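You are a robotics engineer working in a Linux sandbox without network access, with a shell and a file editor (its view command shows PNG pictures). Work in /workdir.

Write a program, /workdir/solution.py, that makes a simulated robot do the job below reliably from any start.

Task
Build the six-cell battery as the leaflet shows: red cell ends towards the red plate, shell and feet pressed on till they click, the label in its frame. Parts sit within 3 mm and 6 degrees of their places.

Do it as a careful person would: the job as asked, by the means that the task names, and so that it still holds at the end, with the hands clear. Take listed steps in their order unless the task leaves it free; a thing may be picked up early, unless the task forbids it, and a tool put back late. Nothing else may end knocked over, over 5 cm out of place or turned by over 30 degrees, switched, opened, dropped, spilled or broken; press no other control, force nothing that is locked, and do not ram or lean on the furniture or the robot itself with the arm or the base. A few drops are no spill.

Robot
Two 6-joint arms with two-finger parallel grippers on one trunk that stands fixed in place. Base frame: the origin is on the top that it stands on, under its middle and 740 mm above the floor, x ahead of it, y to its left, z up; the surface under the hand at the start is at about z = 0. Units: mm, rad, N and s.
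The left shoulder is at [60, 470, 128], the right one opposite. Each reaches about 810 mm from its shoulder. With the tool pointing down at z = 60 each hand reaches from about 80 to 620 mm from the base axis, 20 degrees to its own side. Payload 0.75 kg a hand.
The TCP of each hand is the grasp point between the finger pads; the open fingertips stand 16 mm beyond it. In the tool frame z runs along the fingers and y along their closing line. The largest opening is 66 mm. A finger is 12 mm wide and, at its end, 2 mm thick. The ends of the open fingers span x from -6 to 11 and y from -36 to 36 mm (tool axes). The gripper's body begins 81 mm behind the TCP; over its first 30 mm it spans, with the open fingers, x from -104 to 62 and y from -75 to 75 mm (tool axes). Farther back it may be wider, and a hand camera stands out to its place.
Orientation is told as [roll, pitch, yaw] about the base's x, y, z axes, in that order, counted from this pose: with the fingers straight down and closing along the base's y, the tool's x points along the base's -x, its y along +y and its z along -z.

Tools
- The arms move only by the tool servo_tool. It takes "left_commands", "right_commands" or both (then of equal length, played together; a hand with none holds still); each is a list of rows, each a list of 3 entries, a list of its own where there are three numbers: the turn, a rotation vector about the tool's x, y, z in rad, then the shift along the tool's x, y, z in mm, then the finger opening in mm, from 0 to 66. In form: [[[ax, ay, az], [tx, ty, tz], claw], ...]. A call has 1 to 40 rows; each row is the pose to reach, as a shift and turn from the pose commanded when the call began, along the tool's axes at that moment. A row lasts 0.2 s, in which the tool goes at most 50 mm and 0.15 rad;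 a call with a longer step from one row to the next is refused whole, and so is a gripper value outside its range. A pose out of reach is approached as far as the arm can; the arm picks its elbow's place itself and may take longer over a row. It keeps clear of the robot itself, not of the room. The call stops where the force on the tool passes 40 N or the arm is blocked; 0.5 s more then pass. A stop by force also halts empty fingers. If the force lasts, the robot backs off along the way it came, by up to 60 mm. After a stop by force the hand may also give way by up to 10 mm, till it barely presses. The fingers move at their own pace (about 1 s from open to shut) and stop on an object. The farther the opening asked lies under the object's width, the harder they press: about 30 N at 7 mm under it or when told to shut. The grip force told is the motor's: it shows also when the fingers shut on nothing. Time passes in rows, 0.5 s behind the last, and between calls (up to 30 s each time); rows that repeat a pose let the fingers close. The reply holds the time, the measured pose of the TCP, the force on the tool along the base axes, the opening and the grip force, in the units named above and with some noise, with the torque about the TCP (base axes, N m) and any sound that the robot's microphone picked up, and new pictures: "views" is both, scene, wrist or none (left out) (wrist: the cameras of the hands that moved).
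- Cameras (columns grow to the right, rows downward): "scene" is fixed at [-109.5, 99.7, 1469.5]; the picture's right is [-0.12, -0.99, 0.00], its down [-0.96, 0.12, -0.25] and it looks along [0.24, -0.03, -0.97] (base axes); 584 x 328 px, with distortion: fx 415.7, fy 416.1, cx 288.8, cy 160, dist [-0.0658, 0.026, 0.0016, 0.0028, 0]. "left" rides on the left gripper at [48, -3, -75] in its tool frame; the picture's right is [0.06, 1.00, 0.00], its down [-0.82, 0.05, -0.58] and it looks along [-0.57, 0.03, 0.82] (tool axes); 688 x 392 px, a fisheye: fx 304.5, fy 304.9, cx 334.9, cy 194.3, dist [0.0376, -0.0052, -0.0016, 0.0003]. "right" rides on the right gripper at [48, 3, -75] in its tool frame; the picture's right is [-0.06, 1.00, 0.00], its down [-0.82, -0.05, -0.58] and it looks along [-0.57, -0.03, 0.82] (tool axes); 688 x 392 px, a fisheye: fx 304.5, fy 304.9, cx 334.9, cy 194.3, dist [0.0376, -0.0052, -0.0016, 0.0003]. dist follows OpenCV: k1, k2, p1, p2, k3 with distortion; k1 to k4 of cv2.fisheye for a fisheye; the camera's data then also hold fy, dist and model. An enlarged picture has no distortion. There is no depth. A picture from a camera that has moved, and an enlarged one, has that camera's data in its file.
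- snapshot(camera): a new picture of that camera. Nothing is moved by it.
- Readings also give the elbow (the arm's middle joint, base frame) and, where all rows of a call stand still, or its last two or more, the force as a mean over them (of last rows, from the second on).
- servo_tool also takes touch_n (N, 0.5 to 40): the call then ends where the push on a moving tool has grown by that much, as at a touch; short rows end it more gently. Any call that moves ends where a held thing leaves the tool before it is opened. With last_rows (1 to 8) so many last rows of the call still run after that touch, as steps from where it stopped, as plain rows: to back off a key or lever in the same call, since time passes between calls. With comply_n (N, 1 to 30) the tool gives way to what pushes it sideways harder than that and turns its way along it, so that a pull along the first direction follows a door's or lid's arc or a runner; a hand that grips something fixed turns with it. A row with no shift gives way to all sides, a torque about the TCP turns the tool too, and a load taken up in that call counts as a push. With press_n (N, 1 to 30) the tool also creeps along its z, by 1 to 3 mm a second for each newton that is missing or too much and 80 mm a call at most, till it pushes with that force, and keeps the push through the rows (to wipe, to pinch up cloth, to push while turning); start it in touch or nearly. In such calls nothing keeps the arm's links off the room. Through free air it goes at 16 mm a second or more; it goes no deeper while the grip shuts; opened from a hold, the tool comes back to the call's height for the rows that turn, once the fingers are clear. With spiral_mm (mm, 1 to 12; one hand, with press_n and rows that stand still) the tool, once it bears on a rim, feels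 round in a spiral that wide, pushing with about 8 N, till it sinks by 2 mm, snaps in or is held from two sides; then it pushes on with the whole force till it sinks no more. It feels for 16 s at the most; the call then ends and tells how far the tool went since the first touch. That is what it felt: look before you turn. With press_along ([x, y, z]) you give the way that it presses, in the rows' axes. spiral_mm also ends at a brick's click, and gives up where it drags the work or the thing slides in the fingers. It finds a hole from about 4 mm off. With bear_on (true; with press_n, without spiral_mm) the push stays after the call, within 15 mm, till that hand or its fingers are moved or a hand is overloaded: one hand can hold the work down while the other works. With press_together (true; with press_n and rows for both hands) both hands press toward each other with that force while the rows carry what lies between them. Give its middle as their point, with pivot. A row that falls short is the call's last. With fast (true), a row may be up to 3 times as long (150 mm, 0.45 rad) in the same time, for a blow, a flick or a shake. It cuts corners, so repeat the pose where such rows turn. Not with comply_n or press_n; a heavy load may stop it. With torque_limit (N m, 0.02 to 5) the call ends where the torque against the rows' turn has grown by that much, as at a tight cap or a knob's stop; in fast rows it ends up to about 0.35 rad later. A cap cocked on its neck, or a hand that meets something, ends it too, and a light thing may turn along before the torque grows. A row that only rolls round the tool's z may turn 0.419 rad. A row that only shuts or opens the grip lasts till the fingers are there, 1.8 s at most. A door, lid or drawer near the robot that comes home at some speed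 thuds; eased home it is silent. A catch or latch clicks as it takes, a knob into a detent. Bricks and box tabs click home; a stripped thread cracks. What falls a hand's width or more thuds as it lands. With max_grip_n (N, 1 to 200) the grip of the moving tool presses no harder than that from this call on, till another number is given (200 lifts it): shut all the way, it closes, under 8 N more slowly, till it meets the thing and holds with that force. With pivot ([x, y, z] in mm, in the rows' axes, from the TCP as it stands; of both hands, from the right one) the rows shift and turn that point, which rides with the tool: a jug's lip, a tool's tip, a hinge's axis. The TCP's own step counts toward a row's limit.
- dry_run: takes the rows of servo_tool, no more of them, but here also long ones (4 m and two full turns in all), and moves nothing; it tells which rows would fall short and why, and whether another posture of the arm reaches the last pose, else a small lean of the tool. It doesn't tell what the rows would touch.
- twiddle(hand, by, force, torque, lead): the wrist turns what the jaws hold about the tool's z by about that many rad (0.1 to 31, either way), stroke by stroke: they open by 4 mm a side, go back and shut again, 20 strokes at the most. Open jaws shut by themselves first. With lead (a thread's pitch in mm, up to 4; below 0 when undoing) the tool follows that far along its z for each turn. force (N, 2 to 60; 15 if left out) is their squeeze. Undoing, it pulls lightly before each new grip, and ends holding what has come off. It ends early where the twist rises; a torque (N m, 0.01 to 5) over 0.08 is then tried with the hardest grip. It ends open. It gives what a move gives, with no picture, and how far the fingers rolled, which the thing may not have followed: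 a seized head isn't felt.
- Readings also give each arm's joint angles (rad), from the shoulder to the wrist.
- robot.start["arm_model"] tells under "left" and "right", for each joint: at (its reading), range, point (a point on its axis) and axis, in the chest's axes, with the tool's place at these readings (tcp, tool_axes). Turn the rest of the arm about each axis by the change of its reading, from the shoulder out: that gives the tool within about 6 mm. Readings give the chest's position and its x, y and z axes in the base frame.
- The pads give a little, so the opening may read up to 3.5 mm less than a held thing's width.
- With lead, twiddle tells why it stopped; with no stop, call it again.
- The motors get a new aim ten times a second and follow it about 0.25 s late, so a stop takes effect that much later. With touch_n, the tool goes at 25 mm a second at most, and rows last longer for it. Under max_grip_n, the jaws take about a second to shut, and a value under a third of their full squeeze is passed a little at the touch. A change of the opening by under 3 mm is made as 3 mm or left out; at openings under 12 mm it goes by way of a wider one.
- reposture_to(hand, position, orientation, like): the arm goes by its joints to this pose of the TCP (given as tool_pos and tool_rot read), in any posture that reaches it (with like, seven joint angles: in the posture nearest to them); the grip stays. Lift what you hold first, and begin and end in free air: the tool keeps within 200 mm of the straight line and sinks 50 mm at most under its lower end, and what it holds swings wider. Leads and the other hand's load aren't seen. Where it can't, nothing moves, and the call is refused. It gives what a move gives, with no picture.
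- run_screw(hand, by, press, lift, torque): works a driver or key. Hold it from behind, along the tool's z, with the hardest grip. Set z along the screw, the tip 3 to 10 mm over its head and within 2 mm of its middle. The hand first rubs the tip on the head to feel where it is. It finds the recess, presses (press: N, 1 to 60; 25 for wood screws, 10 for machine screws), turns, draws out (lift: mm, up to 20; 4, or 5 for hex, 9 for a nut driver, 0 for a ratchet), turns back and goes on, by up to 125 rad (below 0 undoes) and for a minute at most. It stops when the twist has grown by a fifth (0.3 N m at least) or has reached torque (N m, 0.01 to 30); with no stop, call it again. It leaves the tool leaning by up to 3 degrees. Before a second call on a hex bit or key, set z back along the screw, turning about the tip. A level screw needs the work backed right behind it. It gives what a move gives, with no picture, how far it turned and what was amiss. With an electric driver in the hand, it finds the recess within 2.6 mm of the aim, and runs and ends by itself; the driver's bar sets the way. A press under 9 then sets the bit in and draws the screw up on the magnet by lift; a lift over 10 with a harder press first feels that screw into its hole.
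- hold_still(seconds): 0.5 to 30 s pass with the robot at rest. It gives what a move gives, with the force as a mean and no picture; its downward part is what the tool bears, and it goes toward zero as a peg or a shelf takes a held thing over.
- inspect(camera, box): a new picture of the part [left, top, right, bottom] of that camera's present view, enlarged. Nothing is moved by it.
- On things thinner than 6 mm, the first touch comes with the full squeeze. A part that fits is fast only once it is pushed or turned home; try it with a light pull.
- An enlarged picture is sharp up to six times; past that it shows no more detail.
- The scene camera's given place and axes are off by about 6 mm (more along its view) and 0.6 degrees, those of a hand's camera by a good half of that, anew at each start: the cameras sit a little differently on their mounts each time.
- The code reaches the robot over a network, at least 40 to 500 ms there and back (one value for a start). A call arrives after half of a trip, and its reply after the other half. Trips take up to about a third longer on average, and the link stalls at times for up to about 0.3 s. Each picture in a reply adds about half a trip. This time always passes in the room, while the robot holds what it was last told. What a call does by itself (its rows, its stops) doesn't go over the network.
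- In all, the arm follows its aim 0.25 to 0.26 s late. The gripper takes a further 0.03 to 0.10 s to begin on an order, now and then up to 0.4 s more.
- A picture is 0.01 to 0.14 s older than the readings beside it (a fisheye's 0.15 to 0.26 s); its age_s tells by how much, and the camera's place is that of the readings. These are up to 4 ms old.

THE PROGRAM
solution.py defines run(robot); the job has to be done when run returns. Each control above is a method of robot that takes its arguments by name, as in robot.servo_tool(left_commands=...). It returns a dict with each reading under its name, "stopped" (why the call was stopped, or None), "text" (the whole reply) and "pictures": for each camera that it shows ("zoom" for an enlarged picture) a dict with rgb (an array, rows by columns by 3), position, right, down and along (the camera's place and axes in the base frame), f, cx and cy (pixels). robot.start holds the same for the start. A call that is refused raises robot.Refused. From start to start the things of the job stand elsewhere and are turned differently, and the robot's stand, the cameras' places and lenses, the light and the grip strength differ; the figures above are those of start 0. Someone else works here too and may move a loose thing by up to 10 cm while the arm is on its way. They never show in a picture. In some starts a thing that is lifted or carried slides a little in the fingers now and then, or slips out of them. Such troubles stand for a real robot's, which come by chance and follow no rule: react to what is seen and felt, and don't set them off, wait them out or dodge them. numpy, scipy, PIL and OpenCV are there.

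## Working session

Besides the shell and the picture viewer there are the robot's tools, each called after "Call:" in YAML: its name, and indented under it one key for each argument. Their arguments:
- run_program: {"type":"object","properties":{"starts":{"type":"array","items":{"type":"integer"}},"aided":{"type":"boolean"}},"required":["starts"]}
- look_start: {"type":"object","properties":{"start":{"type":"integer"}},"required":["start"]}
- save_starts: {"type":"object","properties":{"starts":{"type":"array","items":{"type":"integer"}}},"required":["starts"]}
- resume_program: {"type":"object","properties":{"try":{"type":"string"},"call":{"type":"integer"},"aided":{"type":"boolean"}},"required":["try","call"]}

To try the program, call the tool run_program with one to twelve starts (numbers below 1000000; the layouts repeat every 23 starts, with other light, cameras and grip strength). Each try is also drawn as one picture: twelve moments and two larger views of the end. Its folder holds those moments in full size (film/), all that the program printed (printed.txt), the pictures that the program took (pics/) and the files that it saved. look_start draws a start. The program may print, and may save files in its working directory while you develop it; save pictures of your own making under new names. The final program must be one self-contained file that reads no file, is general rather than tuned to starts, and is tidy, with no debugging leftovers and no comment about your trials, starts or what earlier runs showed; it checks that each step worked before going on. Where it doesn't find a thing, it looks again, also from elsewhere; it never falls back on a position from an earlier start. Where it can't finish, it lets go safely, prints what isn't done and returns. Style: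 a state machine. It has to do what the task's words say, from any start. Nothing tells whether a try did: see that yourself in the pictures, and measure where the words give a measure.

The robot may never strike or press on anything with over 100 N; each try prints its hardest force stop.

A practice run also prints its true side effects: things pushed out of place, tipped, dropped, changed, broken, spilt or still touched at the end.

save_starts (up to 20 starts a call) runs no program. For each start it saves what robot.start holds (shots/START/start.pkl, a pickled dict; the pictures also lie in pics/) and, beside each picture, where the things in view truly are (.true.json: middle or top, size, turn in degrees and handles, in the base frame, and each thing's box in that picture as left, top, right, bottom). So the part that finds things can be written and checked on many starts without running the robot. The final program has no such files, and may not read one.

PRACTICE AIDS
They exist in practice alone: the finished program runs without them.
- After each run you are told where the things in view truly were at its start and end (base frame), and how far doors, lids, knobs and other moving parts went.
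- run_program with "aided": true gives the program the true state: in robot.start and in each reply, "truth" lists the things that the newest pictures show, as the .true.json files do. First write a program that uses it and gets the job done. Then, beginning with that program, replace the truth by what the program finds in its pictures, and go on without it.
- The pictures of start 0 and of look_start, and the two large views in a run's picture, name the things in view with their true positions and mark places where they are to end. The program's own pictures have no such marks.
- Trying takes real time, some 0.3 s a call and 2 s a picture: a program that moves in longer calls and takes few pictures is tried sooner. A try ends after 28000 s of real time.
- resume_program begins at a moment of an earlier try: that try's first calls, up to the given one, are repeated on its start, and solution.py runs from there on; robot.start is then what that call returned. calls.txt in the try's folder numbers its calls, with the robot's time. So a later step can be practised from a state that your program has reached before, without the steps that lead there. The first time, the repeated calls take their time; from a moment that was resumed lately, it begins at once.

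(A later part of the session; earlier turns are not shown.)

```bash
cd /workdir; cat dev/src/55_label.py; cat dev/src/50_skills.py
```

```text
# --------------------------------------------------------------------------- handling the label
# The label's x runs from the end that overhangs the dispenser to the free end. Pinched at the first, it bends
# at a crease; the rest of it is the flap. Laying goes by stages: at 0 the flap hangs from the fingers, and
# at 1 it is bent so far that its free end lies flat and sticks.

PINCH = 12.0  # how far the fingers reach over the label's end
CREASE = -22.5
TAKING, LAYING = 0.5, 0.7  # how steeply the fingers point down while taking it and while laying it
HANGING = LAYING + 0.12
FREE_END = pose((LABEL.half[0], 0, 0))
PEEL = ((0, 0, 8), (-5, 0, 20), (-15, 0, 40), (-30, 0, 70))


def bent(angle):
    """A turn about the crease."""
    return pose((CREASE, 0, 0), rotation((0, angle, 0))) @ pose((-CREASE, 0, 0))


def pinching(flip):
    """The tool's pose in the frame of the label's pinched end."""
    return pose((PINCH - LABEL.half[0], 0, 0), np.array([(0, 0, 1), (flip, 0, 0), (0, flip, 0)])) @ pose(-TIP)


def flap_line(stage):
    """The flap's middle line, in thirds, from the free end up to the crease."""
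    slopes = np.maximum(HANGING - stage * (HANGING - LAYING * np.array([0, 1 / 6, 1 / 2])), 0)
    thirds = (LABEL.half[0] - CREASE) / 3 * np.c_[-np.cos(slopes), np.zeros(3), np.sin(slopes)]
    return np.cumsum(np.vstack([np.zeros(3), thirds]), 0)


def flap_shape(stage):
    """The flap, in the frame of its free end."""
    line, side = flap_line(stage), np.array([0, LABEL.half[1], 0])
    edges = [segment(line[k] + way * side, line[k + 1] + way * side) for k in range(3) for way in (1, -1)]
    margin = np.vstack([(line[:-1] + line[1:]) / 2 + way * 0.92 * side for way in (1, -1)]
                       + [0.1 * line[1] + share * side for share in (-0.7, 0, 0.7)])
    return lambda eye: (np.vstack(edges + [segment(side, -side)] * 2), [('white', margin, 1.0)])


def laying(end, stage, slope=LAYING):
    """The pose of the pinched end, given that of the free end."""
    return end @ pose(flap_line(stage)[-1], rotation((0, slope, 0))) @ pose((-CREASE, 0, 0))


def label_plan(bench, arms, label, seat):
    """The arm, the hold and the way round with which the label is best taken and laid."""
    boxes = [box for box in bench.boxes([label]) if box is not bench.fixtures.get('overhang')]
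    plans = []
    for arm in arms:
        goal = max((bench.goal(seat) @ spin for spin in LABEL.spins), key=lambda goal: -arm.sign * goal[1, 0])
        ends = [label.pose @ bent(TAKING)] + [laying(goal @ FREE_END, stage) for stage in (0, 1)]
        upside_down = goal[0, 1] < 0
        for hold in (pinching(1), pinching(-1)):
            cost = sum(arm.cost(end @ hold, 12, boxes) for end in ends) + upside_down + 5 * label.failures.count(arm)
            plans.append(Plan(cost, arm, None, hold, goal))
    return cheapest(plans)


class Laying:
    """One arm holds the label over the shell, and the other watches from the side of the free end."""

    def __init__(self, arm, goal):
        self.arm, self.helper, self.goal = arm, arm.fellow, goal
        self.aim = goal @ FREE_END

    def tool(self, stage, shift=(0, 0, 0)):
        return self.arm.tool_for(laying(self.aim @ pose(shift), stage))

    def picture(self):
        return self.helper.picture_of(LABEL, self.goal @ pose((0, 0, 10)), 20.0)

    def approach(self):
        """Brings both hands to the shell, and finds the frame as the watching hand sees it."""
        waiting = self.tool(0, (-50, 0, 35))
        self.arm.travel(self.arm.raised(waiting, 170))
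        self.arm.move(waiting, 10.0)
        if not self.helper.face(apply(self.goal, (10, 0, 20)), 170, yaw_of(self.goal) + np.pi, (0, 0.3, -0.3, 0.6, -0.6), -0.35):
            raise Trouble('the frame cannot be watched')
        middle = pose(-SHELL.half[2] * UP)
        fit = Fit(SHELL.shape, [self.picture()], self.goal @ middle, (1.5, 1.5, 0.7, 0.003, 0.003, 0.008)).run()
        if fit.lines > 0.3:
            self.goal = fit.pose @ inverse(middle)
            self.aim = self.goal @ FREE_END

    def measure_hold(self):
        """Finds how the hanging label lies in the fingers; tells whether it is there."""
        end = self.arm.pose @ self.arm.in_hand @ inverse(laying(np.eye(4), 0))
        views = [self.picture()]
        fit = max((Fit(flap_shape(0), views, end, scale * np.array([4, 2.5, 4, 0.03, 0.07, 0.05])).run() for scale in (1, 3)),
                  key=lambda fit: fit.score)
        if fit.score > LABEL.sure:
            self.arm.in_hand = inverse(self.arm.pose) @ laying(fit.pose, 0, LAYING + np.arcsin(fit.pose[2, 0]))
        return fit.score > LABEL.sure

    def measure_end(self, stage):
        """How far the free end, which is on the shell, lies off its place: along, across and turned."""
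        place = self.goal @ FREE_END
        fit = Fit(flap_shape(stage), [self.picture()], place, (2.5, 2.5, 0.3, 0.01, 0.04, 0.04)).run()
        if fit.score < LABEL.sure - 0.15:
            raise Trouble('the label is not seen on the shell')
        error = inverse(place) @ fit.pose
        return np.array([*error[:2, 3], yaw_of(error)])

    def go_through(self, stages):
        for stage in stages:
            self.arm.move(self.tool(stage), 3.0, free=False)

    def line_up(self, stage=0.7):
        """Sets the free end down and slides it to its place."""
        self.go_through(np.linspace(0, stage, 4))
        for _ in range(4):
            self.arm.settle(self.tool(stage), across=0.4, height=1.0)
            along, across, turn = self.measure_end(stage)
            held = self.arm.pose @ self.arm.in_hand @ inverse(laying(np.eye(4), stage))
            self.aim = flat_pose(*held[:2, 3], self.goal[2, 3], yaw_of(held)) @ inverse(flat_pose(along, across, 0, turn))
            if max(abs(along), abs(across), 45 * abs(turn)) < 0.7:
                break

    def roll_down(self):
        """Bends the flap down until it sticks; gives the most that a point of its middle line is off."""
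        for stage in (0.8, 0.9, 1.0):
            self.arm.settle(self.tool(stage), across=0.5, height=0.8, turn=0.015, tries=4)
        self.go_through([1.1])
        along, across, turn = self.measure_end(1.1)
        return np.hypot(along, max(abs(across), abs(across - 2 * LABEL.half[0] * turn)))
# --------------------------------------------------------------------------- what an arm can do

HOVER = 24.0
FOREARM = 42.0


def squared(frame, hold):
    """A held part's pose in the tool's frame as the pads leave it: midway between them and parallel to them."""
    across = frame[:3, :3] @ hold[:3, 1]
    return pose(frame[:3, 3] * (1, 0, 1), rotation(np.cross(across, (0, 1, 0))) @ frame[:3, :3])


def sighting(point, distance, yaw, pitch=0.0, roll=0.0, slant=0.36):
    """The tool's pose from which its camera sees that point at that distance; at the usual slant, between the fingers."""
    return tool_pose(point, yaw, pitch, roll) @ pose(-np.array([48, 0, -75]) - distance * unit((-slant, 0, 0.93)))


class Worker(Arm):
    """An arm that knows the bench: it keeps clear of things, looks at parts, takes them and sets them down."""

    def __init__(self, robot, side, bench):
        super().__init__(robot, side)
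        self.bench, self.parking = bench, tool_pose((280, self.sign * 400, 230))
        self.fellow = None
        bench.note_arm(self)

    # ---- getting about

    def load(self):
        if self.held is not None:
            return apply(self.in_hand, grid(np.linspace(-1, 1, 9), (-1, 1), (-1, 1)) * self.held.kind.half)

    def forearm_room(self, joints):
        forearm = np.linspace(*self.chain.links(joints)[1][[2, 4]], 9)
        return min(box.clearance(forearm).min() for box in self.bench.walls + [self.bench.fixtures['trunk']]) - FOREARM

    def room(self, path, width=0.0):
        """The least room that the arm and its load have in these postures."""
        boxes, width = self.bench.boxes([self.held]) + hand_boxes(self.fellow.pose), max(self.width, self.claw, width)
        return min(min(self.bench.clearance(self.chain.forward(joints), width, boxes, self.load()), self.forearm_room(joints))
                   for joints in path)

    def can_go(self, tool):
        """Whether the hand can get to that pose and open wide there."""
        joints = self.chain.posture(tool)
        return joints is not None and self.room([joints], 66) > 10 and self.route(tool) is not None

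    def open_for(self, tool):
        """Opens the fingers as wide as there is room for at that pose."""
        boxes = list(self.bench.fixtures.values())
        self.grip(next((width for width in range(66, 20, -6) if self.bench.clearance(tool, width, boxes) > 0), 20))

    def raised(self, tool, height):
        return self.chain.drawn_in(shifted(tool, UP * max(height - tool[2, 3], 0)))

    def routes(self, target):
        """Ways to target, the lowest and shortest first, as their room to spare and their joint angles."""
        for height in np.unique(np.maximum((CARRY, 100, 135, 180, 240), min(self.pose[2, 3], target[2, 3]))):
            first, last = self.raised(self.pose, height), self.raised(target, height)
            hubs = [pose((270, self.sign * 200, height), end[:3, :3]) for end in (first, last)]
            for stops, arc in (([last], False), ([last], True), ([hubs[0], last], False), ([hubs[1], last], False)):
                try:
                    rise, across = self.line(first, 12.0), []
                    for stop in stops:
                        across += self.line(stop, start=(rise + across)[-1], arc=arc)
                    fall = self.line(target, 12.0, across[-1])
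                except Trouble:
                    continue
                yield self.room(rise[-1:] + across), rise + rise[-1:] * (len(rise) > 1) + across + across[-1:] * (len(fall) > 1) + fall

    def route(self, target):
        """The first roomy way up, across and down to target, else the roomiest; or None."""
        best = (-2.0, None)
        for route in self.routes(target):
            best = max(best, route, key=lambda option: option[0])
            if best[0] > 9:
                break
        return best[1]

    def travel(self, target):
        path = self.route(target)
        if path is None:
            raise Trouble('the %s arm has no clear way' % self.side)
        self.follow(path)

    def rise(self, height):
        self.move(self.raised(self.pose, self.pose[2, 3] + height), 5.0, free=False)

    def back_off(self, distance, step=10.0):
        self.move(self.pose @ pose((0, 0, -distance)), step, free=False)

    def get_clear(self):
        """Draws the hand out of its work; an empty one opens a little first."""
        low, beside = self.pose[2, 3] < CARRY + 25, np.linalg.norm((self.pose - self.fellow.pose)[:3, 3]) < 100
        if self.held is None and (low or beside):
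            self.grip(self.width + 8)
            self.back_off(70 if beside else 30, 5.0)
        elif low:
            self.rise(30)

    def park(self):
        if np.linalg.norm((self.pose - self.parking)[:3, 3]) > 30:
            self.travel(self.parking)

    def cost(self, tool, opening, boxes):
        """How awkward it is to come down to that pose and work there."""
        joints = self.chain.posture(tool)
        if joints is None or self.chain.posture(shifted(tool, UP * 32), 0.3) is None or self.forearm_room(joints) < 3:
            return np.inf
        room, stretch = self.bench.clearance(tool, opening, boxes), np.linalg.norm(self.chain.wrist(tool)) - REACH
        return max(3 - room, 0) + 2 * max(-room, 0) + 0.2 * abs(joints[5]) + max(stretch + 35, 0) / 8

    # ---- looking

    def picture_of(self, kind, frame, margin=10.0):
        return self.zoom_on(kind.corners(frame), margin)

    def face(self, point, distance, yaw, turns, pitch=0.0, slant=0.36):
        """Goes to look at a point, with the hand turned from yaw by the first of these angles that serves; tells whether one did."""
        for extra, lean in ((0, 0.0), (0, 0.25), (0, -0.25), (45, 0.0), (45, 0.3), (45, -0.3)):
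            for turn in turns:
                tool = sighting(point, distance + extra, yaw + turn, pitch + lean, slant=slant)
                if self.can_go(tool):
                    self.travel(tool)
                    self.grip(66)
                    return True
        return False

    def side_view(self, kind, frame, tool):
        """A picture of a part from beside the pose in which the tool is to work on it."""
        yaw = yaw_of(tool @ pose(axes=DOWN))
        if not self.face(frame[:3, 3], max(110 + kind.half[0], 140), yaw, (0.8, -0.8, 0.45, -0.45, 1.4, -1.4, 0)):
            self.travel(self.raised(tool, 110))
            self.grip(66)
        return self.picture_of(kind, frame, 25.0)

    def measure_load(self):
        """Finds how the part lies in the fingers."""
        kind = self.held.kind
        view = self.picture_of(kind, self.pose @ self.in_hand).in_hand()
        turn = 1.5 / max(kind.half[0], 20)
        fit, slid = (Fit(kind.shape, [view], self.in_hand, spread, np.eye(3)).run() for spread in
                     ((2, 0.25, 1.2, 0.003, turn, 0.004), (4, 0.25, 3, 0.003, 2.5 * turn, 0.004)))
        fit = slid if slid.score > fit.score + 0.05 else fit
        if fit.score < kind.sure - 0.25:
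            raise Trouble('the %s is not seen in the hand' % kind.name)
        self.in_hand = fit.pose

    # ---- handling

    def grips(self, kind, hold):
        return thickness(kind, hold) - kind.squash < self.width < thickness(kind, hold) + 2

    def take(self, part, frame, hold):
        """Comes down from just above a part and closes on it; if it gets no proper hold, once more a little lower."""
        kind, tool = part.kind, frame @ hold
        opening = max(thickness(kind, hold) + 9, 14)
        self.grip(opening)
        self.settle(tool @ pose((0, 0, -16)), across=1.0, height=2.5, turn=0.02)
        self.move(tool @ pose((0, 0, -3)), 4.0)
        for deeper in (0.0, 2.0):
            self.settle(tool @ pose((0, 0, deeper)), across=0.8, height=0.7, turn=0.015, tries=4)
            if np.linalg.norm((self.pose - tool)[:3, 3]) > 3.5:
                self.bench.note_snags(apply(self.pose, TIP + grid((0,), (-opening / 2, opening / 2), (0,))))
                raise Trouble('the fingers do not get round the %s' % kind.name)
            in_hand = squared(inverse(self.pose) @ frame, hold)
            self.grip(0)
            if self.grips(kind, hold):
                self.held, self.in_hand, self.bench.snags = part, in_hand, []
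                return
            missed = self.width < thickness(kind, hold) / 3
            self.grip(opening)
            if missed:
                break
        raise Trouble('the fingers missed the %s' % kind.name)

    def tool_for(self, frame):
        return frame @ inverse(self.in_hand)

    def let_go(self, by):
        self.held.pose, self.held = self.pose @ self.in_hand, None
        self.grip(max(self.width + by, 13))

    def set_down(self, frame):
        """Stands the held part on the bench."""
        self.travel(shifted(self.tool_for(frame), UP * HOVER))
        self.measure_load()
        tool = self.tool_for(frame)
        self.settle(shifted(tool, UP * 8), across=1.5, height=2.0)
        self.descend(shifted(tool, UP * -0.8), 2.0)
        self.let_go(14.0)
        self.rise(HOVER)

    def unload(self):
        """Lowers what is held till it bears on something, and lets go."""
        self.descend(shifted(self.pose, UP * (TIP[2] + 3 - self.pose[2, 3])))
        self.let_go(14.0)
        self.back_off(HOVER)

    def slot_in(self, goal):
        """Lowers the held part into its seat, trying a little to each side until it goes in."""
        kind = self.held.kind
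        for offset in ((0, 0), (0, 0), (0, 0.9), (0, -0.9), (1.2, 0), (-1.2, 0)):
            self.measure_load()
            tool = self.tool_for(goal @ pose((*offset, 0)))
            self.settle(shifted(tool, UP * kind.entry))
            if self.descend(shifted(tool, UP * kind.release)) < kind.play:
                return
            self.move(shifted(tool, UP * (kind.entry + 3)), 3.0, free=False)
        raise Trouble('the %s does not go into its seat' % kind.name)

    def tuck_in(self, goal):
        """Lowers a cell with one end first, slides that end against its plate and lets the other end down."""
        def tool(way, along, height, tilt):
            return self.tool_for(goal @ pose((way * along, 0, height), rotation((0, way * tilt, 0))))
        first = min((1, -1), key=lambda way: np.linalg.norm(self.chain.wrist(tool(way, 0, 20, 0.13))))
        for way, shove in ((first, 2.0), (first, 3.5), (-first, 2.5)):
            self.measure_load()
            self.settle(tool(way, -1.5, CELL.entry, 0.13), across=0.7)
            if self.descend(tool(way, -1.5, 15.5, 0.13)) < CELL.play:
                self.move(tool(way, shove, 15.5, 0.13), 1.2, free=False)
                self.move(tool(way, shove - 0.8, 11.5, 0.0), 1.2, free=False)
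                if self.descend(tool(way, shove - 1.4, CELL.release, 0.0)) < CELL.play:
                    return
            self.move(tool(way, 0, CELL.entry + 3, 0.0), 3.0, free=False)
        raise Trouble('the cell does not go between its plates')

    def press(self, tool, force, done):
        """Presses with the fingertips, ever harder, until done(height over tool); gives that height."""
        self.travel(shifted(tool, UP * 12))
        self.settle(shifted(tool, UP * 10), across=0.8, height=2.0, turn=0.02)
        height = self.descend(tool)
        try:
            for push in np.arange(8, force + 1, 4):
                if done(height) or self.force[2] > 37:
                    break
                self.push(tool, push)
                height = self.above(tool)
        except Trouble as stop:
            print('The press ended early:', stop)
        self.move(shifted(tool, UP * 14), 4.0, free=False)
        return height
```

```bash
cd /workdir; cat dev/src/20_arm.py dev/src/25_fit.py
```

```text
# --------------------------------------------------------------------------- arms

JOINTS = [0, 1, 3, 4, 5, 6]
LINK_MASS = np.array([0.0, 0.8, 0.6, 0.3, 0.3, 0.8])
WRIST_TO_TCP = 200.0
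REACH = 592.0
STIFFNESS = np.array([60.0, 280.0, 240.0, 40.0, 105.0, 40.0])  # N m per rad
CAMERAS = {'left': nudge((48.0, -2.9, -74.6, -0.4897, -0.4616, 1.4597)),
           'right': nudge((48.0, 2.9, -74.6, -0.4687, -0.4981, 1.5746))}


class Trouble(Exception):
    """A step did not work out."""


class Chain:
    """The kinematics of one arm, from the robot's own model."""

    def __init__(self, start, side):
        model = start['arm_model'][side]
        chest = pose(start['chest position'], orthonormal(np.array(start['chest axes']).T))
        self.home = np.array(model['at'])[JOINTS]
        self.limits = np.array(model['range'])[JOINTS]
        self.points = apply(chest, np.array(model['point'])[JOINTS])
        self.axes = unit(np.array(model['axis'])[JOINTS] @ chest[:3, :3].T)
        self.tool = chest @ pose(model['tcp'], orthonormal(np.array(model['tool_axes']).T))
        self.shoulder = self.points[1]

    def corrected(self, offsets, shift):
        """The chain whose joints truly stand that much further than they read, and which is shifted as a whole."""
        other = copy.copy(self)
        other.home, other.points, other.tool = self.home - offsets, self.points + shift, shifted(self.tool, shift)
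        other.shoulder = other.points[1]
        return other

    def links(self, joints):
        """The tool's pose, and a point on each joint's axis with that axis."""
        turn, shift = np.eye(3), np.zeros(3)
        points, axes = np.empty((6, 3)), np.empty((6, 3))
        for j in range(6):
            points[j], axes[j] = turn @ self.points[j] + shift, turn @ self.axes[j]
            turn = turn @ rotation(self.axes[j] * (joints[j] - self.home[j]))
            shift = points[j] - turn @ self.points[j]
        return pose(shift, turn) @ self.tool, points, axes

    def forward(self, joints):
        return self.links(joints)[0]

    def jacobian(self, joints):
        tool, points, axes = self.links(joints)
        return tool, np.vstack([np.cross(axes, tool[:3, 3] - points).T, axes.T])

    def solve(self, target, seed):
        """The joint angles near seed that reach target, or None."""
        joints = np.array(seed, float)
        scale = np.array([1, 1, 1, WRIST_TO_TCP, WRIST_TO_TCP, WRIST_TO_TCP])
        for _ in range(40):
            tool, slope = self.jacobian(joints)
            error = scale * np.r_[target[:3, 3] - tool[:3, 3], rotation_vector(target[:3, :3] @ tool[:3, :3].T)]
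            if np.abs(error).max() < 0.01:
                return joints
            slope = slope * scale[:, None]
            step = np.linalg.solve(slope.T @ slope + np.eye(6), slope.T @ error)
            joints += step * min(1.0, 0.5 / np.abs(step).max())
        return None

    def wrist(self, target):
        return target[:3, 3] - WRIST_TO_TCP * target[:3, 2] - self.shoulder

    def allows(self, joints, spare):
        margin = 0.1 + 0.15 * spare
        return (joints > self.limits[:, 0] + margin).all() and (joints < self.limits[:, 1] - margin).all()

    def posture(self, target, spare=1.0):
        """The usual posture (elbow up, forearm not flipped) for a pose, with some reach to spare; or None."""
        wrist = self.wrist(target)
        if np.linalg.norm(wrist) > REACH - 12 * spare or np.hypot(wrist[0], wrist[1]) < 110 + 15 * spare:
            return None
        seed = self.home.copy()
        seed[0] = np.arctan2(wrist[1], wrist[0]) * self.axes[0, 2]
        tool, _, axes = self.links(seed)
        seed[5] += rotation_vector(target[:3, :3] @ tool[:3, :3].T) @ axes[5]
        joints = self.solve(target, seed)
        if joints is None:
            return None
        joints[5] = wrap(joints[5])
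        return joints if self.allows(joints, spare) and abs(joints[3]) < 2.2 else None

    def drawn_in(self, target):
        """That pose, shifted level towards the shoulder as far as it takes to reach it."""
        wrist = self.wrist(target)
        excess = np.hypot(*wrist[:2]) - np.sqrt((REACH - 6) ** 2 - wrist[2] ** 2)
        return shifted(target, -max(excess, 0) * unit(wrist * (1, 1, 0)))

    def gravity(self, joints):
        """The torque (N m) of the arm's own weight on each joint."""
        tool, points, axes = self.links(joints)
        centres = np.vstack([(points[:5] + points[1:]) / 2, apply(tool, (-10, 0, -100))])
        moments = np.cumsum((LINK_MASS[:, None] * centres)[::-1], 0)[::-1]
        masses = np.cumsum(LINK_MASS[::-1])[::-1]
        return np.sum(np.cross(moments - masses[:, None] * points, -0.00981 * UP) * axes, 1)


class Arm:
    """One arm. Its poses are true ones: the readings corrected by the calibration."""

    def __init__(self, robot, side):
        self.robot, self.side = robot, side
        self.sign = 1 if side == 'left' else -1
        self.model = Chain(robot.start, side)
        self.chain, self.mount = self.model, CAMERAS[side]
        self.bias = np.zeros((2, 6))
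        self.claw, self.held, self.in_hand, self.sounds = 66.0, None, None, ''
        self.gaps, self.gap, self.cast = [], np.zeros(6), np.zeros(2)
        self.read(robot.start)
        self.lens = self.view(robot.start['pictures'][side])
        self.command, self.synced = self.joints.copy(), False

    # ---- readings and pictures

    def read(self, reply):
        self.reply, self.sounds = reply, self.sounds + str(reply.get('heard', ''))
        roll, pitch, yaw = reply[self.side + '_tool_rot']
        rough = np.array(reply[self.side + '_joint angles'])[JOINTS]
        self.told = tool_pose(reply[self.side + '_tool_pos'], yaw, pitch, roll)
        fine = self.model.solve(pose(self.told[:3, 3] + self.gap[:3], rotation(self.gap[3:]) @ self.told[:3, :3]), rough)
        self.joints = rough if fine is None or np.abs(fine - rough).max() > 0.03 else fine
        self.width = reply[self.side + '_gripper_width']
        self.force = np.array(reply[self.side + '_contact_force'], float)
        return reply

    @property
    def pose(self):
        return self.chain.forward(self.joints)

    def view(self, picture):
        """Places a picture; the first after a move also tells how the pictures' poses differ from the readings."""
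        view = View(picture)
        tool = view.read @ inverse(CAMERAS[self.side])
        if self.told is not None:
            self.gaps.append(np.r_[(tool - self.told)[:3, 3], rotation_vector(tool[:3, :3] @ self.told[:3, :3].T)])
            self.gap, self.told = np.median(self.gaps, 0), None
        joints = self.model.solve(tool, self.joints)
        self.joints = self.joints if joints is None else joints
        view.arm, view.joints, view.width, view.cast = self, self.joints.copy(), self.width, self.cast
        view.tool = self.pose
        view.pose = view.tool @ self.mount
        return view

    def look(self):
        return self.view(self.robot.snapshot(camera=self.side)['pictures'][self.side])

    def zoom(self, box):
        return self.view(self.robot.inspect(camera=self.side, box=[int(v) for v in box])['pictures']['zoom'])

    def zoom_on(self, points, margin=10.0):
        """A picture of these points and a margin round them, enlarged if they leave room for that."""
        self.lens.pose = self.pose @ self.mount
        size = np.array(self.lens.rgb.shape[1::-1]) - 1
        pixels = np.clip(self.lens.project(points), 0, size)
        half = np.ptp(pixels, axis=0).max() / 2 + margin / self.lens.pixel_size(points.mean(0))
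        if half > 0.65 * size[1]:
            return self.look()
        half = np.clip(half, size[0] / 12, size[1] / 2)
        middle = np.clip((pixels.min(0) + pixels.max(0)) / 2, half, size - half)
        return self.zoom([*(middle - half), *(middle + half)])

    # ---- motion

    def sync(self):
        """Gives the arm an absolute aim, so that the commanded pose is known again."""
        self.command = self.joints + self.lag(self.joints, np.zeros(6))
        aim = self.model.forward(self.command)
        angles = Rotation.from_matrix(aim[:3, :3] @ DOWN).as_euler('xyz')
        self.read(self.robot.reposture_to(hand=self.side, position=aim[:3, 3].tolist(), orientation=angles.tolist(),
                                          like=self.reply[self.side + '_joint angles']))
        self.synced = True

    def lag(self, joints, direction):
        """How far the command has to lead each joint, at rest (0) or moving (-1 or 1)."""
        load = self.chain.gravity(joints)
        rest = np.array([0, -2.9, -1.4, -5, -5, 0]) * load
        band = np.array([3, 6 + 1.5 * abs(load[1]), 6, 2, 3, 2.5])
        learnt = np.where(direction > 0, self.bias[1], self.bias[0]) * np.abs(direction) + \
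            self.bias.mean(0) * (1 - np.abs(direction))
        return (rest + band * direction) / 1000 + learnt

    def play(self, commands, **options):
        """Sends a list of commanded joint angles as rows of servo_tool."""
        if not self.synced:
            self.sync()
        commands = self.paced(commands)
        for first in range(0, len(commands), 40):
            origin = inverse(self.model.forward(self.command))
            steps = [origin @ self.model.forward(joints) for joints in commands[first:first + 40]]
            rows = [[rotation_vector(step[:3, :3]).tolist(), step[:3, 3].tolist(), float(self.claw)] for step in steps]
            reply = self.read(self.robot.servo_tool(**{self.side + '_commands': rows}, **options))
            self.command = commands[first + len(rows) - 1]
            if reply['stopped']:
                self.synced = False
                raise Trouble(reply['stopped'])
        return reply

    def paced(self, commands):
        """Splits steps that are too long for one row."""
        result, last = [], self.command
        for joints in commands:
            step = inverse(self.chain.forward(last)) @ self.chain.forward(joints)
            size = max(np.linalg.norm(step[:3, 3]) / 45, np.linalg.norm(rotation_vector(step[:3, :3])) / 0.13)
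            count = max(1, int(np.ceil(size)))
            result += [last + (joints - last) * (k + 1) / count for k in range(count)]
            last = joints
        return result

    def follow(self, path, free=True):
        """Runs along joint angles, with the command leading by what friction holds back."""
        before, commands = self.joints, []
        for joints in path:
            moving = np.abs(joints - before) > 0.0012
            direction = np.where(moving, np.sign(joints - before), 0)
            before = np.where(moving, joints, before)
            commands.append(joints + self.lag(joints, direction))
        self.play(commands + [commands[-1], path[-1] + self.lag(path[-1], 0.3 * direction)])
        if np.linalg.norm((self.chain.forward(path[-1]) - self.pose)[:3, 3]) > 18:
            self.synced = False
            raise Trouble('the %s arm fell short' % self.side)
        if free:
            miss = np.clip(path[-1] - self.joints, -0.008, 0.008)
            for j in np.flatnonzero(direction):
                self.bias[int(direction[j] > 0), j] += 0.3 * miss[j]
            self.bias = np.clip(self.bias, -0.015, 0.015)

    def line(self, target, step=30.0, start=None, arc=False):
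        """Joint angles along the way to target, straight or else round the shoulder."""
        first = self.joints if start is None else start
        last = self.chain.posture(target, 0.0)
        if last is None:
            raise Trouble('a pose is out of reach of the %s arm' % self.side)
        origin = self.chain.forward(first)
        length = np.linalg.norm(target[:3, 3] - origin[:3, 3])
        turn = np.abs((last - first)[3:]).sum() + abs(last[0] - first[0])
        count = max(1, int(np.ceil(max(length / step, turn / 0.16))))
        path = []
        for k in range(1, count + 1):
            share = k / count
            joints = first + (last - first) * share
            place = origin[:3, 3] + (target[:3, 3] - origin[:3, 3]) * share
            straight = None if arc else self.chain.solve(pose(place, self.chain.forward(joints)[:3, :3]), joints)
            usable = straight is not None and np.abs(straight - joints).max() < 0.6 and self.chain.allows(straight, 0.0)
            path.append(straight if usable else joints)
        return path

    def move(self, target, step=30.0, free=True):
        self.follow(self.line(target, step), free)

    def settle(self, target, across=0.4, height=1.2, turn=0.008, tries=8):
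        """Corrects until the tool is that near to target; the demands ease a little with each try."""
        for attempt in range(tries):
            error = (self.pose - target)[:3, 3]
            twist = np.abs(rotation_vector(self.pose[:3, :3] @ target[:3, :3].T)).max()
            if max(np.abs(error[:2]).max() / across, abs(error[2]) / height, twist / turn) < 1 + 0.07 * attempt:
                break
            self.move(target, 4.0)

    def above(self, target):
        return (self.pose - target)[2, 3]

    def descend(self, target, step=3.0):
        """Goes down to target in short steps, urging a little where it stalls; tells how far above it the tool was held up."""
        give, urge = np.sum(self.chain.jacobian(self.joints)[1][2] ** 2 / STIFFNESS) / 1000, 0.0
        while self.above(target) > 0.7 and urge <= 6:
            before = self.above(target)
            self.move(shifted(target, UP * (max(before - step, 0) - urge * give)), 1.6, free=False)
            urge = urge + 2 if before - self.above(target) < 0.25 * min(step, before) else urge // 2
        return self.above(target)

    def push(self, target, force):
        """Leads the command so that the tool, at target's place and its present height, pushes straight down."""
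        joints = self.line(shifted(target, UP * self.above(target)))[-1]
        torque = self.chain.jacobian(joints)[1][2] * -force / 1000
        command = joints + self.lag(joints, np.sign(torque) * (np.abs(torque) > 0.3)) + torque / STIFFNESS
        return self.play([command] * 2)

    def grip(self, opening):
        self.claw = float(np.clip(opening, 0, 66))
        if not self.synced:
            self.sync()
        self.play([self.command] * 2)
# --------------------------------------------------------------------------- fitting shapes to pictures
# A shape is a function of the eye's place in the thing's own frame. It gives the edges seen from there,
# as points with their directions, and spots: (colour, points, weight) that should have that colour, or
# with a negative weight should not.

def segment(a, b, spacing=3.0):
    a, b = np.array(a, float), np.array(b, float)
    count = int(np.clip(np.linalg.norm(b - a) / spacing, 4, 14))
    shares = (np.arange(count)[:, None] + 0.8) / (count + 0.6)
    return np.hstack([a + (b - a) * shares, np.tile(unit(b - a), (count, 1))])


def polygon(corners):
    return np.vstack([segment(corners[k - 1], corners[k]) for k in range(len(corners))])


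def rectangle(x, y, z):
    return polygon([(x, y, z), (-x, y, z), (-x, -y, z), (x, -y, z)])


def panel(left, right, y, low, high):
    """An upright rectangle."""
    return polygon([(left, y, low), (right, y, low), (right, y, high), (left, y, high)])


def box_edges(eye, half):
    """The edges of a box that border on a face turned to the eye."""
    edges = []
    for along in range(3):
        u, v = (along + 1) % 3, (along + 2) % 3
        for su in (1, -1):
            for sv in (1, -1):
                if su * eye[u] > half[u] or sv * eye[v] > half[v]:
                    ends = np.zeros((2, 3))
                    ends[:, u], ends[:, v], ends[:, along] = su * half[u], sv * half[v], (-half[along], half[along])
                    edges.append(segment(*ends))
    return np.vstack(edges)


def ring(eye, x, radius, facing=0):
    """The part in sight of a circle round the x axis; all of it, if it is an end (facing 1 or -1) turned to the eye."""
    angles = np.arange(20) * np.pi / 10 + np.arctan2(eye[2], eye[1])
    out = np.c_[0 * angles, np.cos(angles), np.sin(angles)]
    edges = np.hstack([out * radius + (x, 0, 0), np.cross((1, 0, 0), out)])
    return edges if facing * (eye[0] - x) > 0 else edges[out @ eye > radius + 0.15 * np.hypot(*eye[1:])]


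def flanks(eye, first, last, radius):
    """The two outlines of a cylinder round the x axis."""
    bearing, spread = np.arctan2(eye[2], eye[1]), np.arccos(min(1.0, radius / np.hypot(*eye[1:])))
    sides = [radius * np.array([np.cos(bearing + way * spread), np.sin(bearing + way * spread)]) for way in (1, -1)]
    return np.vstack([segment((first, *side), (last, *side)) for side in sides])


def outline(shape, view, frame):
    """The edges and spots of a shape at that pose which this picture shows, and their share of all."""
    edges, spots = shape(apply(inverse(frame), view.pose[:3, 3]))
    shown = view.sees(apply(frame, edges[:, :3]))
    spots = [(name, points[view.sees(apply(frame, points))], weight / len(points)) for name, points, weight in spots]
    return edges[shown], [spot for spot in spots if len(spot[1])], shown.mean()


def carried(frames, points):
    return np.einsum('nij,kj->nki', frames[:, :3, :3], points) + frames[:, None, :3, 3]


def match(view, edges, spots, frames, blur):
    """How well the picture bears out the edges, and the colours, at each of many poses."""
    level = int(np.clip(np.round(np.log2(max(blur / view.pixel_size(frames[0, :3, 3]), 1e-3))), 0, 5))
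    lines = np.zeros(len(frames))
    if len(edges):
        pixels = view.project(carried(frames, edges[:, :3]))
        way = unit(view.project(carried(frames, edges[:, :3] + edges[:, 3:])) - pixels)
        seen = view.sample('edges', pixels, level)
        agree = seen[..., 0] * (way[..., 1] ** 2 - way[..., 0] ** 2) - seen[..., 1] * 2 * way[..., 0] * way[..., 1]
        lines = np.tanh(2.5 * agree).clip(min=-0.1).mean(1)
    colours = sum(weight * view.sample(name, view.project(carried(frames, points)), max(level - 1, 0)).sum(1)
                  for name, points, weight in spots)
    return lines, colours + np.zeros(len(frames))


def rating(shape, view, frame):
    lines, colours = match(view, *outline(shape, view, frame)[:2], frame[None], 0.3)
    return lines[0] + 0.5 * colours[0]


def nearest_edges(view, edges, frame, reach):
    """For each model edge point the nearest clear edge across it: its pixel, the way across, and a weight."""
    pixels = view.project(apply(frame, edges[:, :3]))
    way = unit(view.project(apply(frame, edges[:, :3] + edges[:, 3:])) - pixels)
    across = way[:, ::-1] * (1, -1)
    steps = np.arange(-np.ceil(reach) - 2, np.ceil(reach) + 3)
    line = pixels[:, None] + across[:, None] * steps[:, None]
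    profile = sum(lookup(view.smooth(), line + shift * way[:, None]) for shift in (-1.5, 0, 1.5)) / 3
    slope = np.linalg.norm(profile[:, 2:] - profile[:, :-2], axis=2) / (3.5 * (profile.mean((1, 2))[:, None] + 30))
    left, middle, right = slope[:, :-2], slope[:, 1:-1], slope[:, 2:]
    strength = middle ** 2 / (middle ** 2 + FAINT ** 2) * ((middle >= left) & (middle > right))
    best = np.arange(len(edges)), (strength * middle ** 0.3 * np.exp(-(steps[2:-2] / reach) ** 2)).argmax(1)
    offset = steps[2:-2][best[1]] + ((left - right) / (2 * np.minimum(left - 2 * middle + right, -1e-9)))[best].clip(-1, 1)
    return pixels + across * offset[:, None], across, strength[best]


class Fit:
    """A search for a shape's pose round a guess. Spread (shifts, then turns) is along the given axes."""

    def __init__(self, shape, views, guess, spread, axes=None):
        self.shape, self.guess, self.spread = shape, guess, np.array(spread, float)
        self.axes = rotation((0, 0, yaw_of(guess))) if axes is None else axes
        self.views = [view for view in views if outline(shape, view, guess)[2] > 0.3]
        self.pose, self.lines, self.colours, self.score = guess, 0.0, 0.0, -1.0

    def poses(self, x):
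        steps = np.atleast_2d(x) * self.spread
        frames = np.tile(self.guess, (len(steps), 1, 1))
        frames[:, :3, :3] = Rotation.from_rotvec(steps[:, 3:] @ self.axes.T).as_matrix() @ self.guess[:3, :3]
        frames[:, :3, 3] += steps[:, :3] @ self.axes.T
        return frames

    def rate(self, x, blur):
        frames = self.poses(x)
        marks = np.mean([match(view, *outline(self.shape, view, frames[0])[:2], frames, blur) for view in self.views], 0)
        return marks[0] + 0.5 * marks[1] - 0.006 * np.sum(np.atleast_2d(x) ** 2, 1), marks

    def polish(self, x, reaches=(1.5, 1.0, 0.6, 0.4, 0.4)):
        """Draws the shape's edges on to the pictures' ones, which are sought within these distances."""
        for reach in reaches:
            frames = self.poses(np.vstack([x, x + 1e-3 * np.eye(6)]))
            rows = [np.c_[np.eye(6), x]]
            for view in self.views:
                edges = outline(self.shape, view, frames[0])[0]
                if len(edges):
                    size = view.pixel_size(frames[0, :3, 3])
                    width = max(reach / size, 1.5)
                    found, across, strength = nearest_edges(view, edges, frames[0], width)
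                    miss = np.sum((view.project(carried(frames, edges[:, :3])) - found) * across, 2)
                    weight = strength / np.sqrt(1 + (2.5 * miss[0] / width) ** 2) / np.hypot(0.8, 0.25 / size)
                    rows.append(np.c_[(miss[1:] - miss[0]).T / 1e-3, miss[0]] * weight[:, None])
            rows = np.vstack(rows)
            x = x - np.linalg.lstsq(rows[:, :6], rows[:, 6], rcond=None)[0]
        return x

    def run(self, count=1500, finalists=4):
        if not self.views:
            return self
        random = np.random.default_rng(0)
        size = np.abs(self.shape(np.array([0.0, 30.0, 200.0]))[0][:, :3]).max()
        width = max(self.spread[:3].max(), 0.6 * size * self.spread[3:].max())
        x, scale = np.vstack([np.zeros(6), 1.2 * random.normal(size=(count, 6))]), 1.0
        while True:
            x = x[np.argsort(-self.rate(x, 0.35 * scale * width)[0])[:24]]
            if scale * width < 1.5:
                break
            scale *= 0.4
            x = np.vstack([x, np.repeat(x, count // 48, 0) + scale * random.normal(size=(count // 48 * 24, 6))])
        starts = []
        for candidate in x:
            if len(starts) < finalists and all(np.abs(candidate - other).max() * width > 1.0 for other in starts):
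                starts.append(candidate)
        for start in starts + [np.zeros(6)]:
            found = self.polish(start)
            score, marks = self.rate(found, 0.3)
            if score[0] > self.score:
                self.pose, self.score, (self.lines, self.colours) = self.poses(found)[0], score[0], marks[:, 0]
        return self
```

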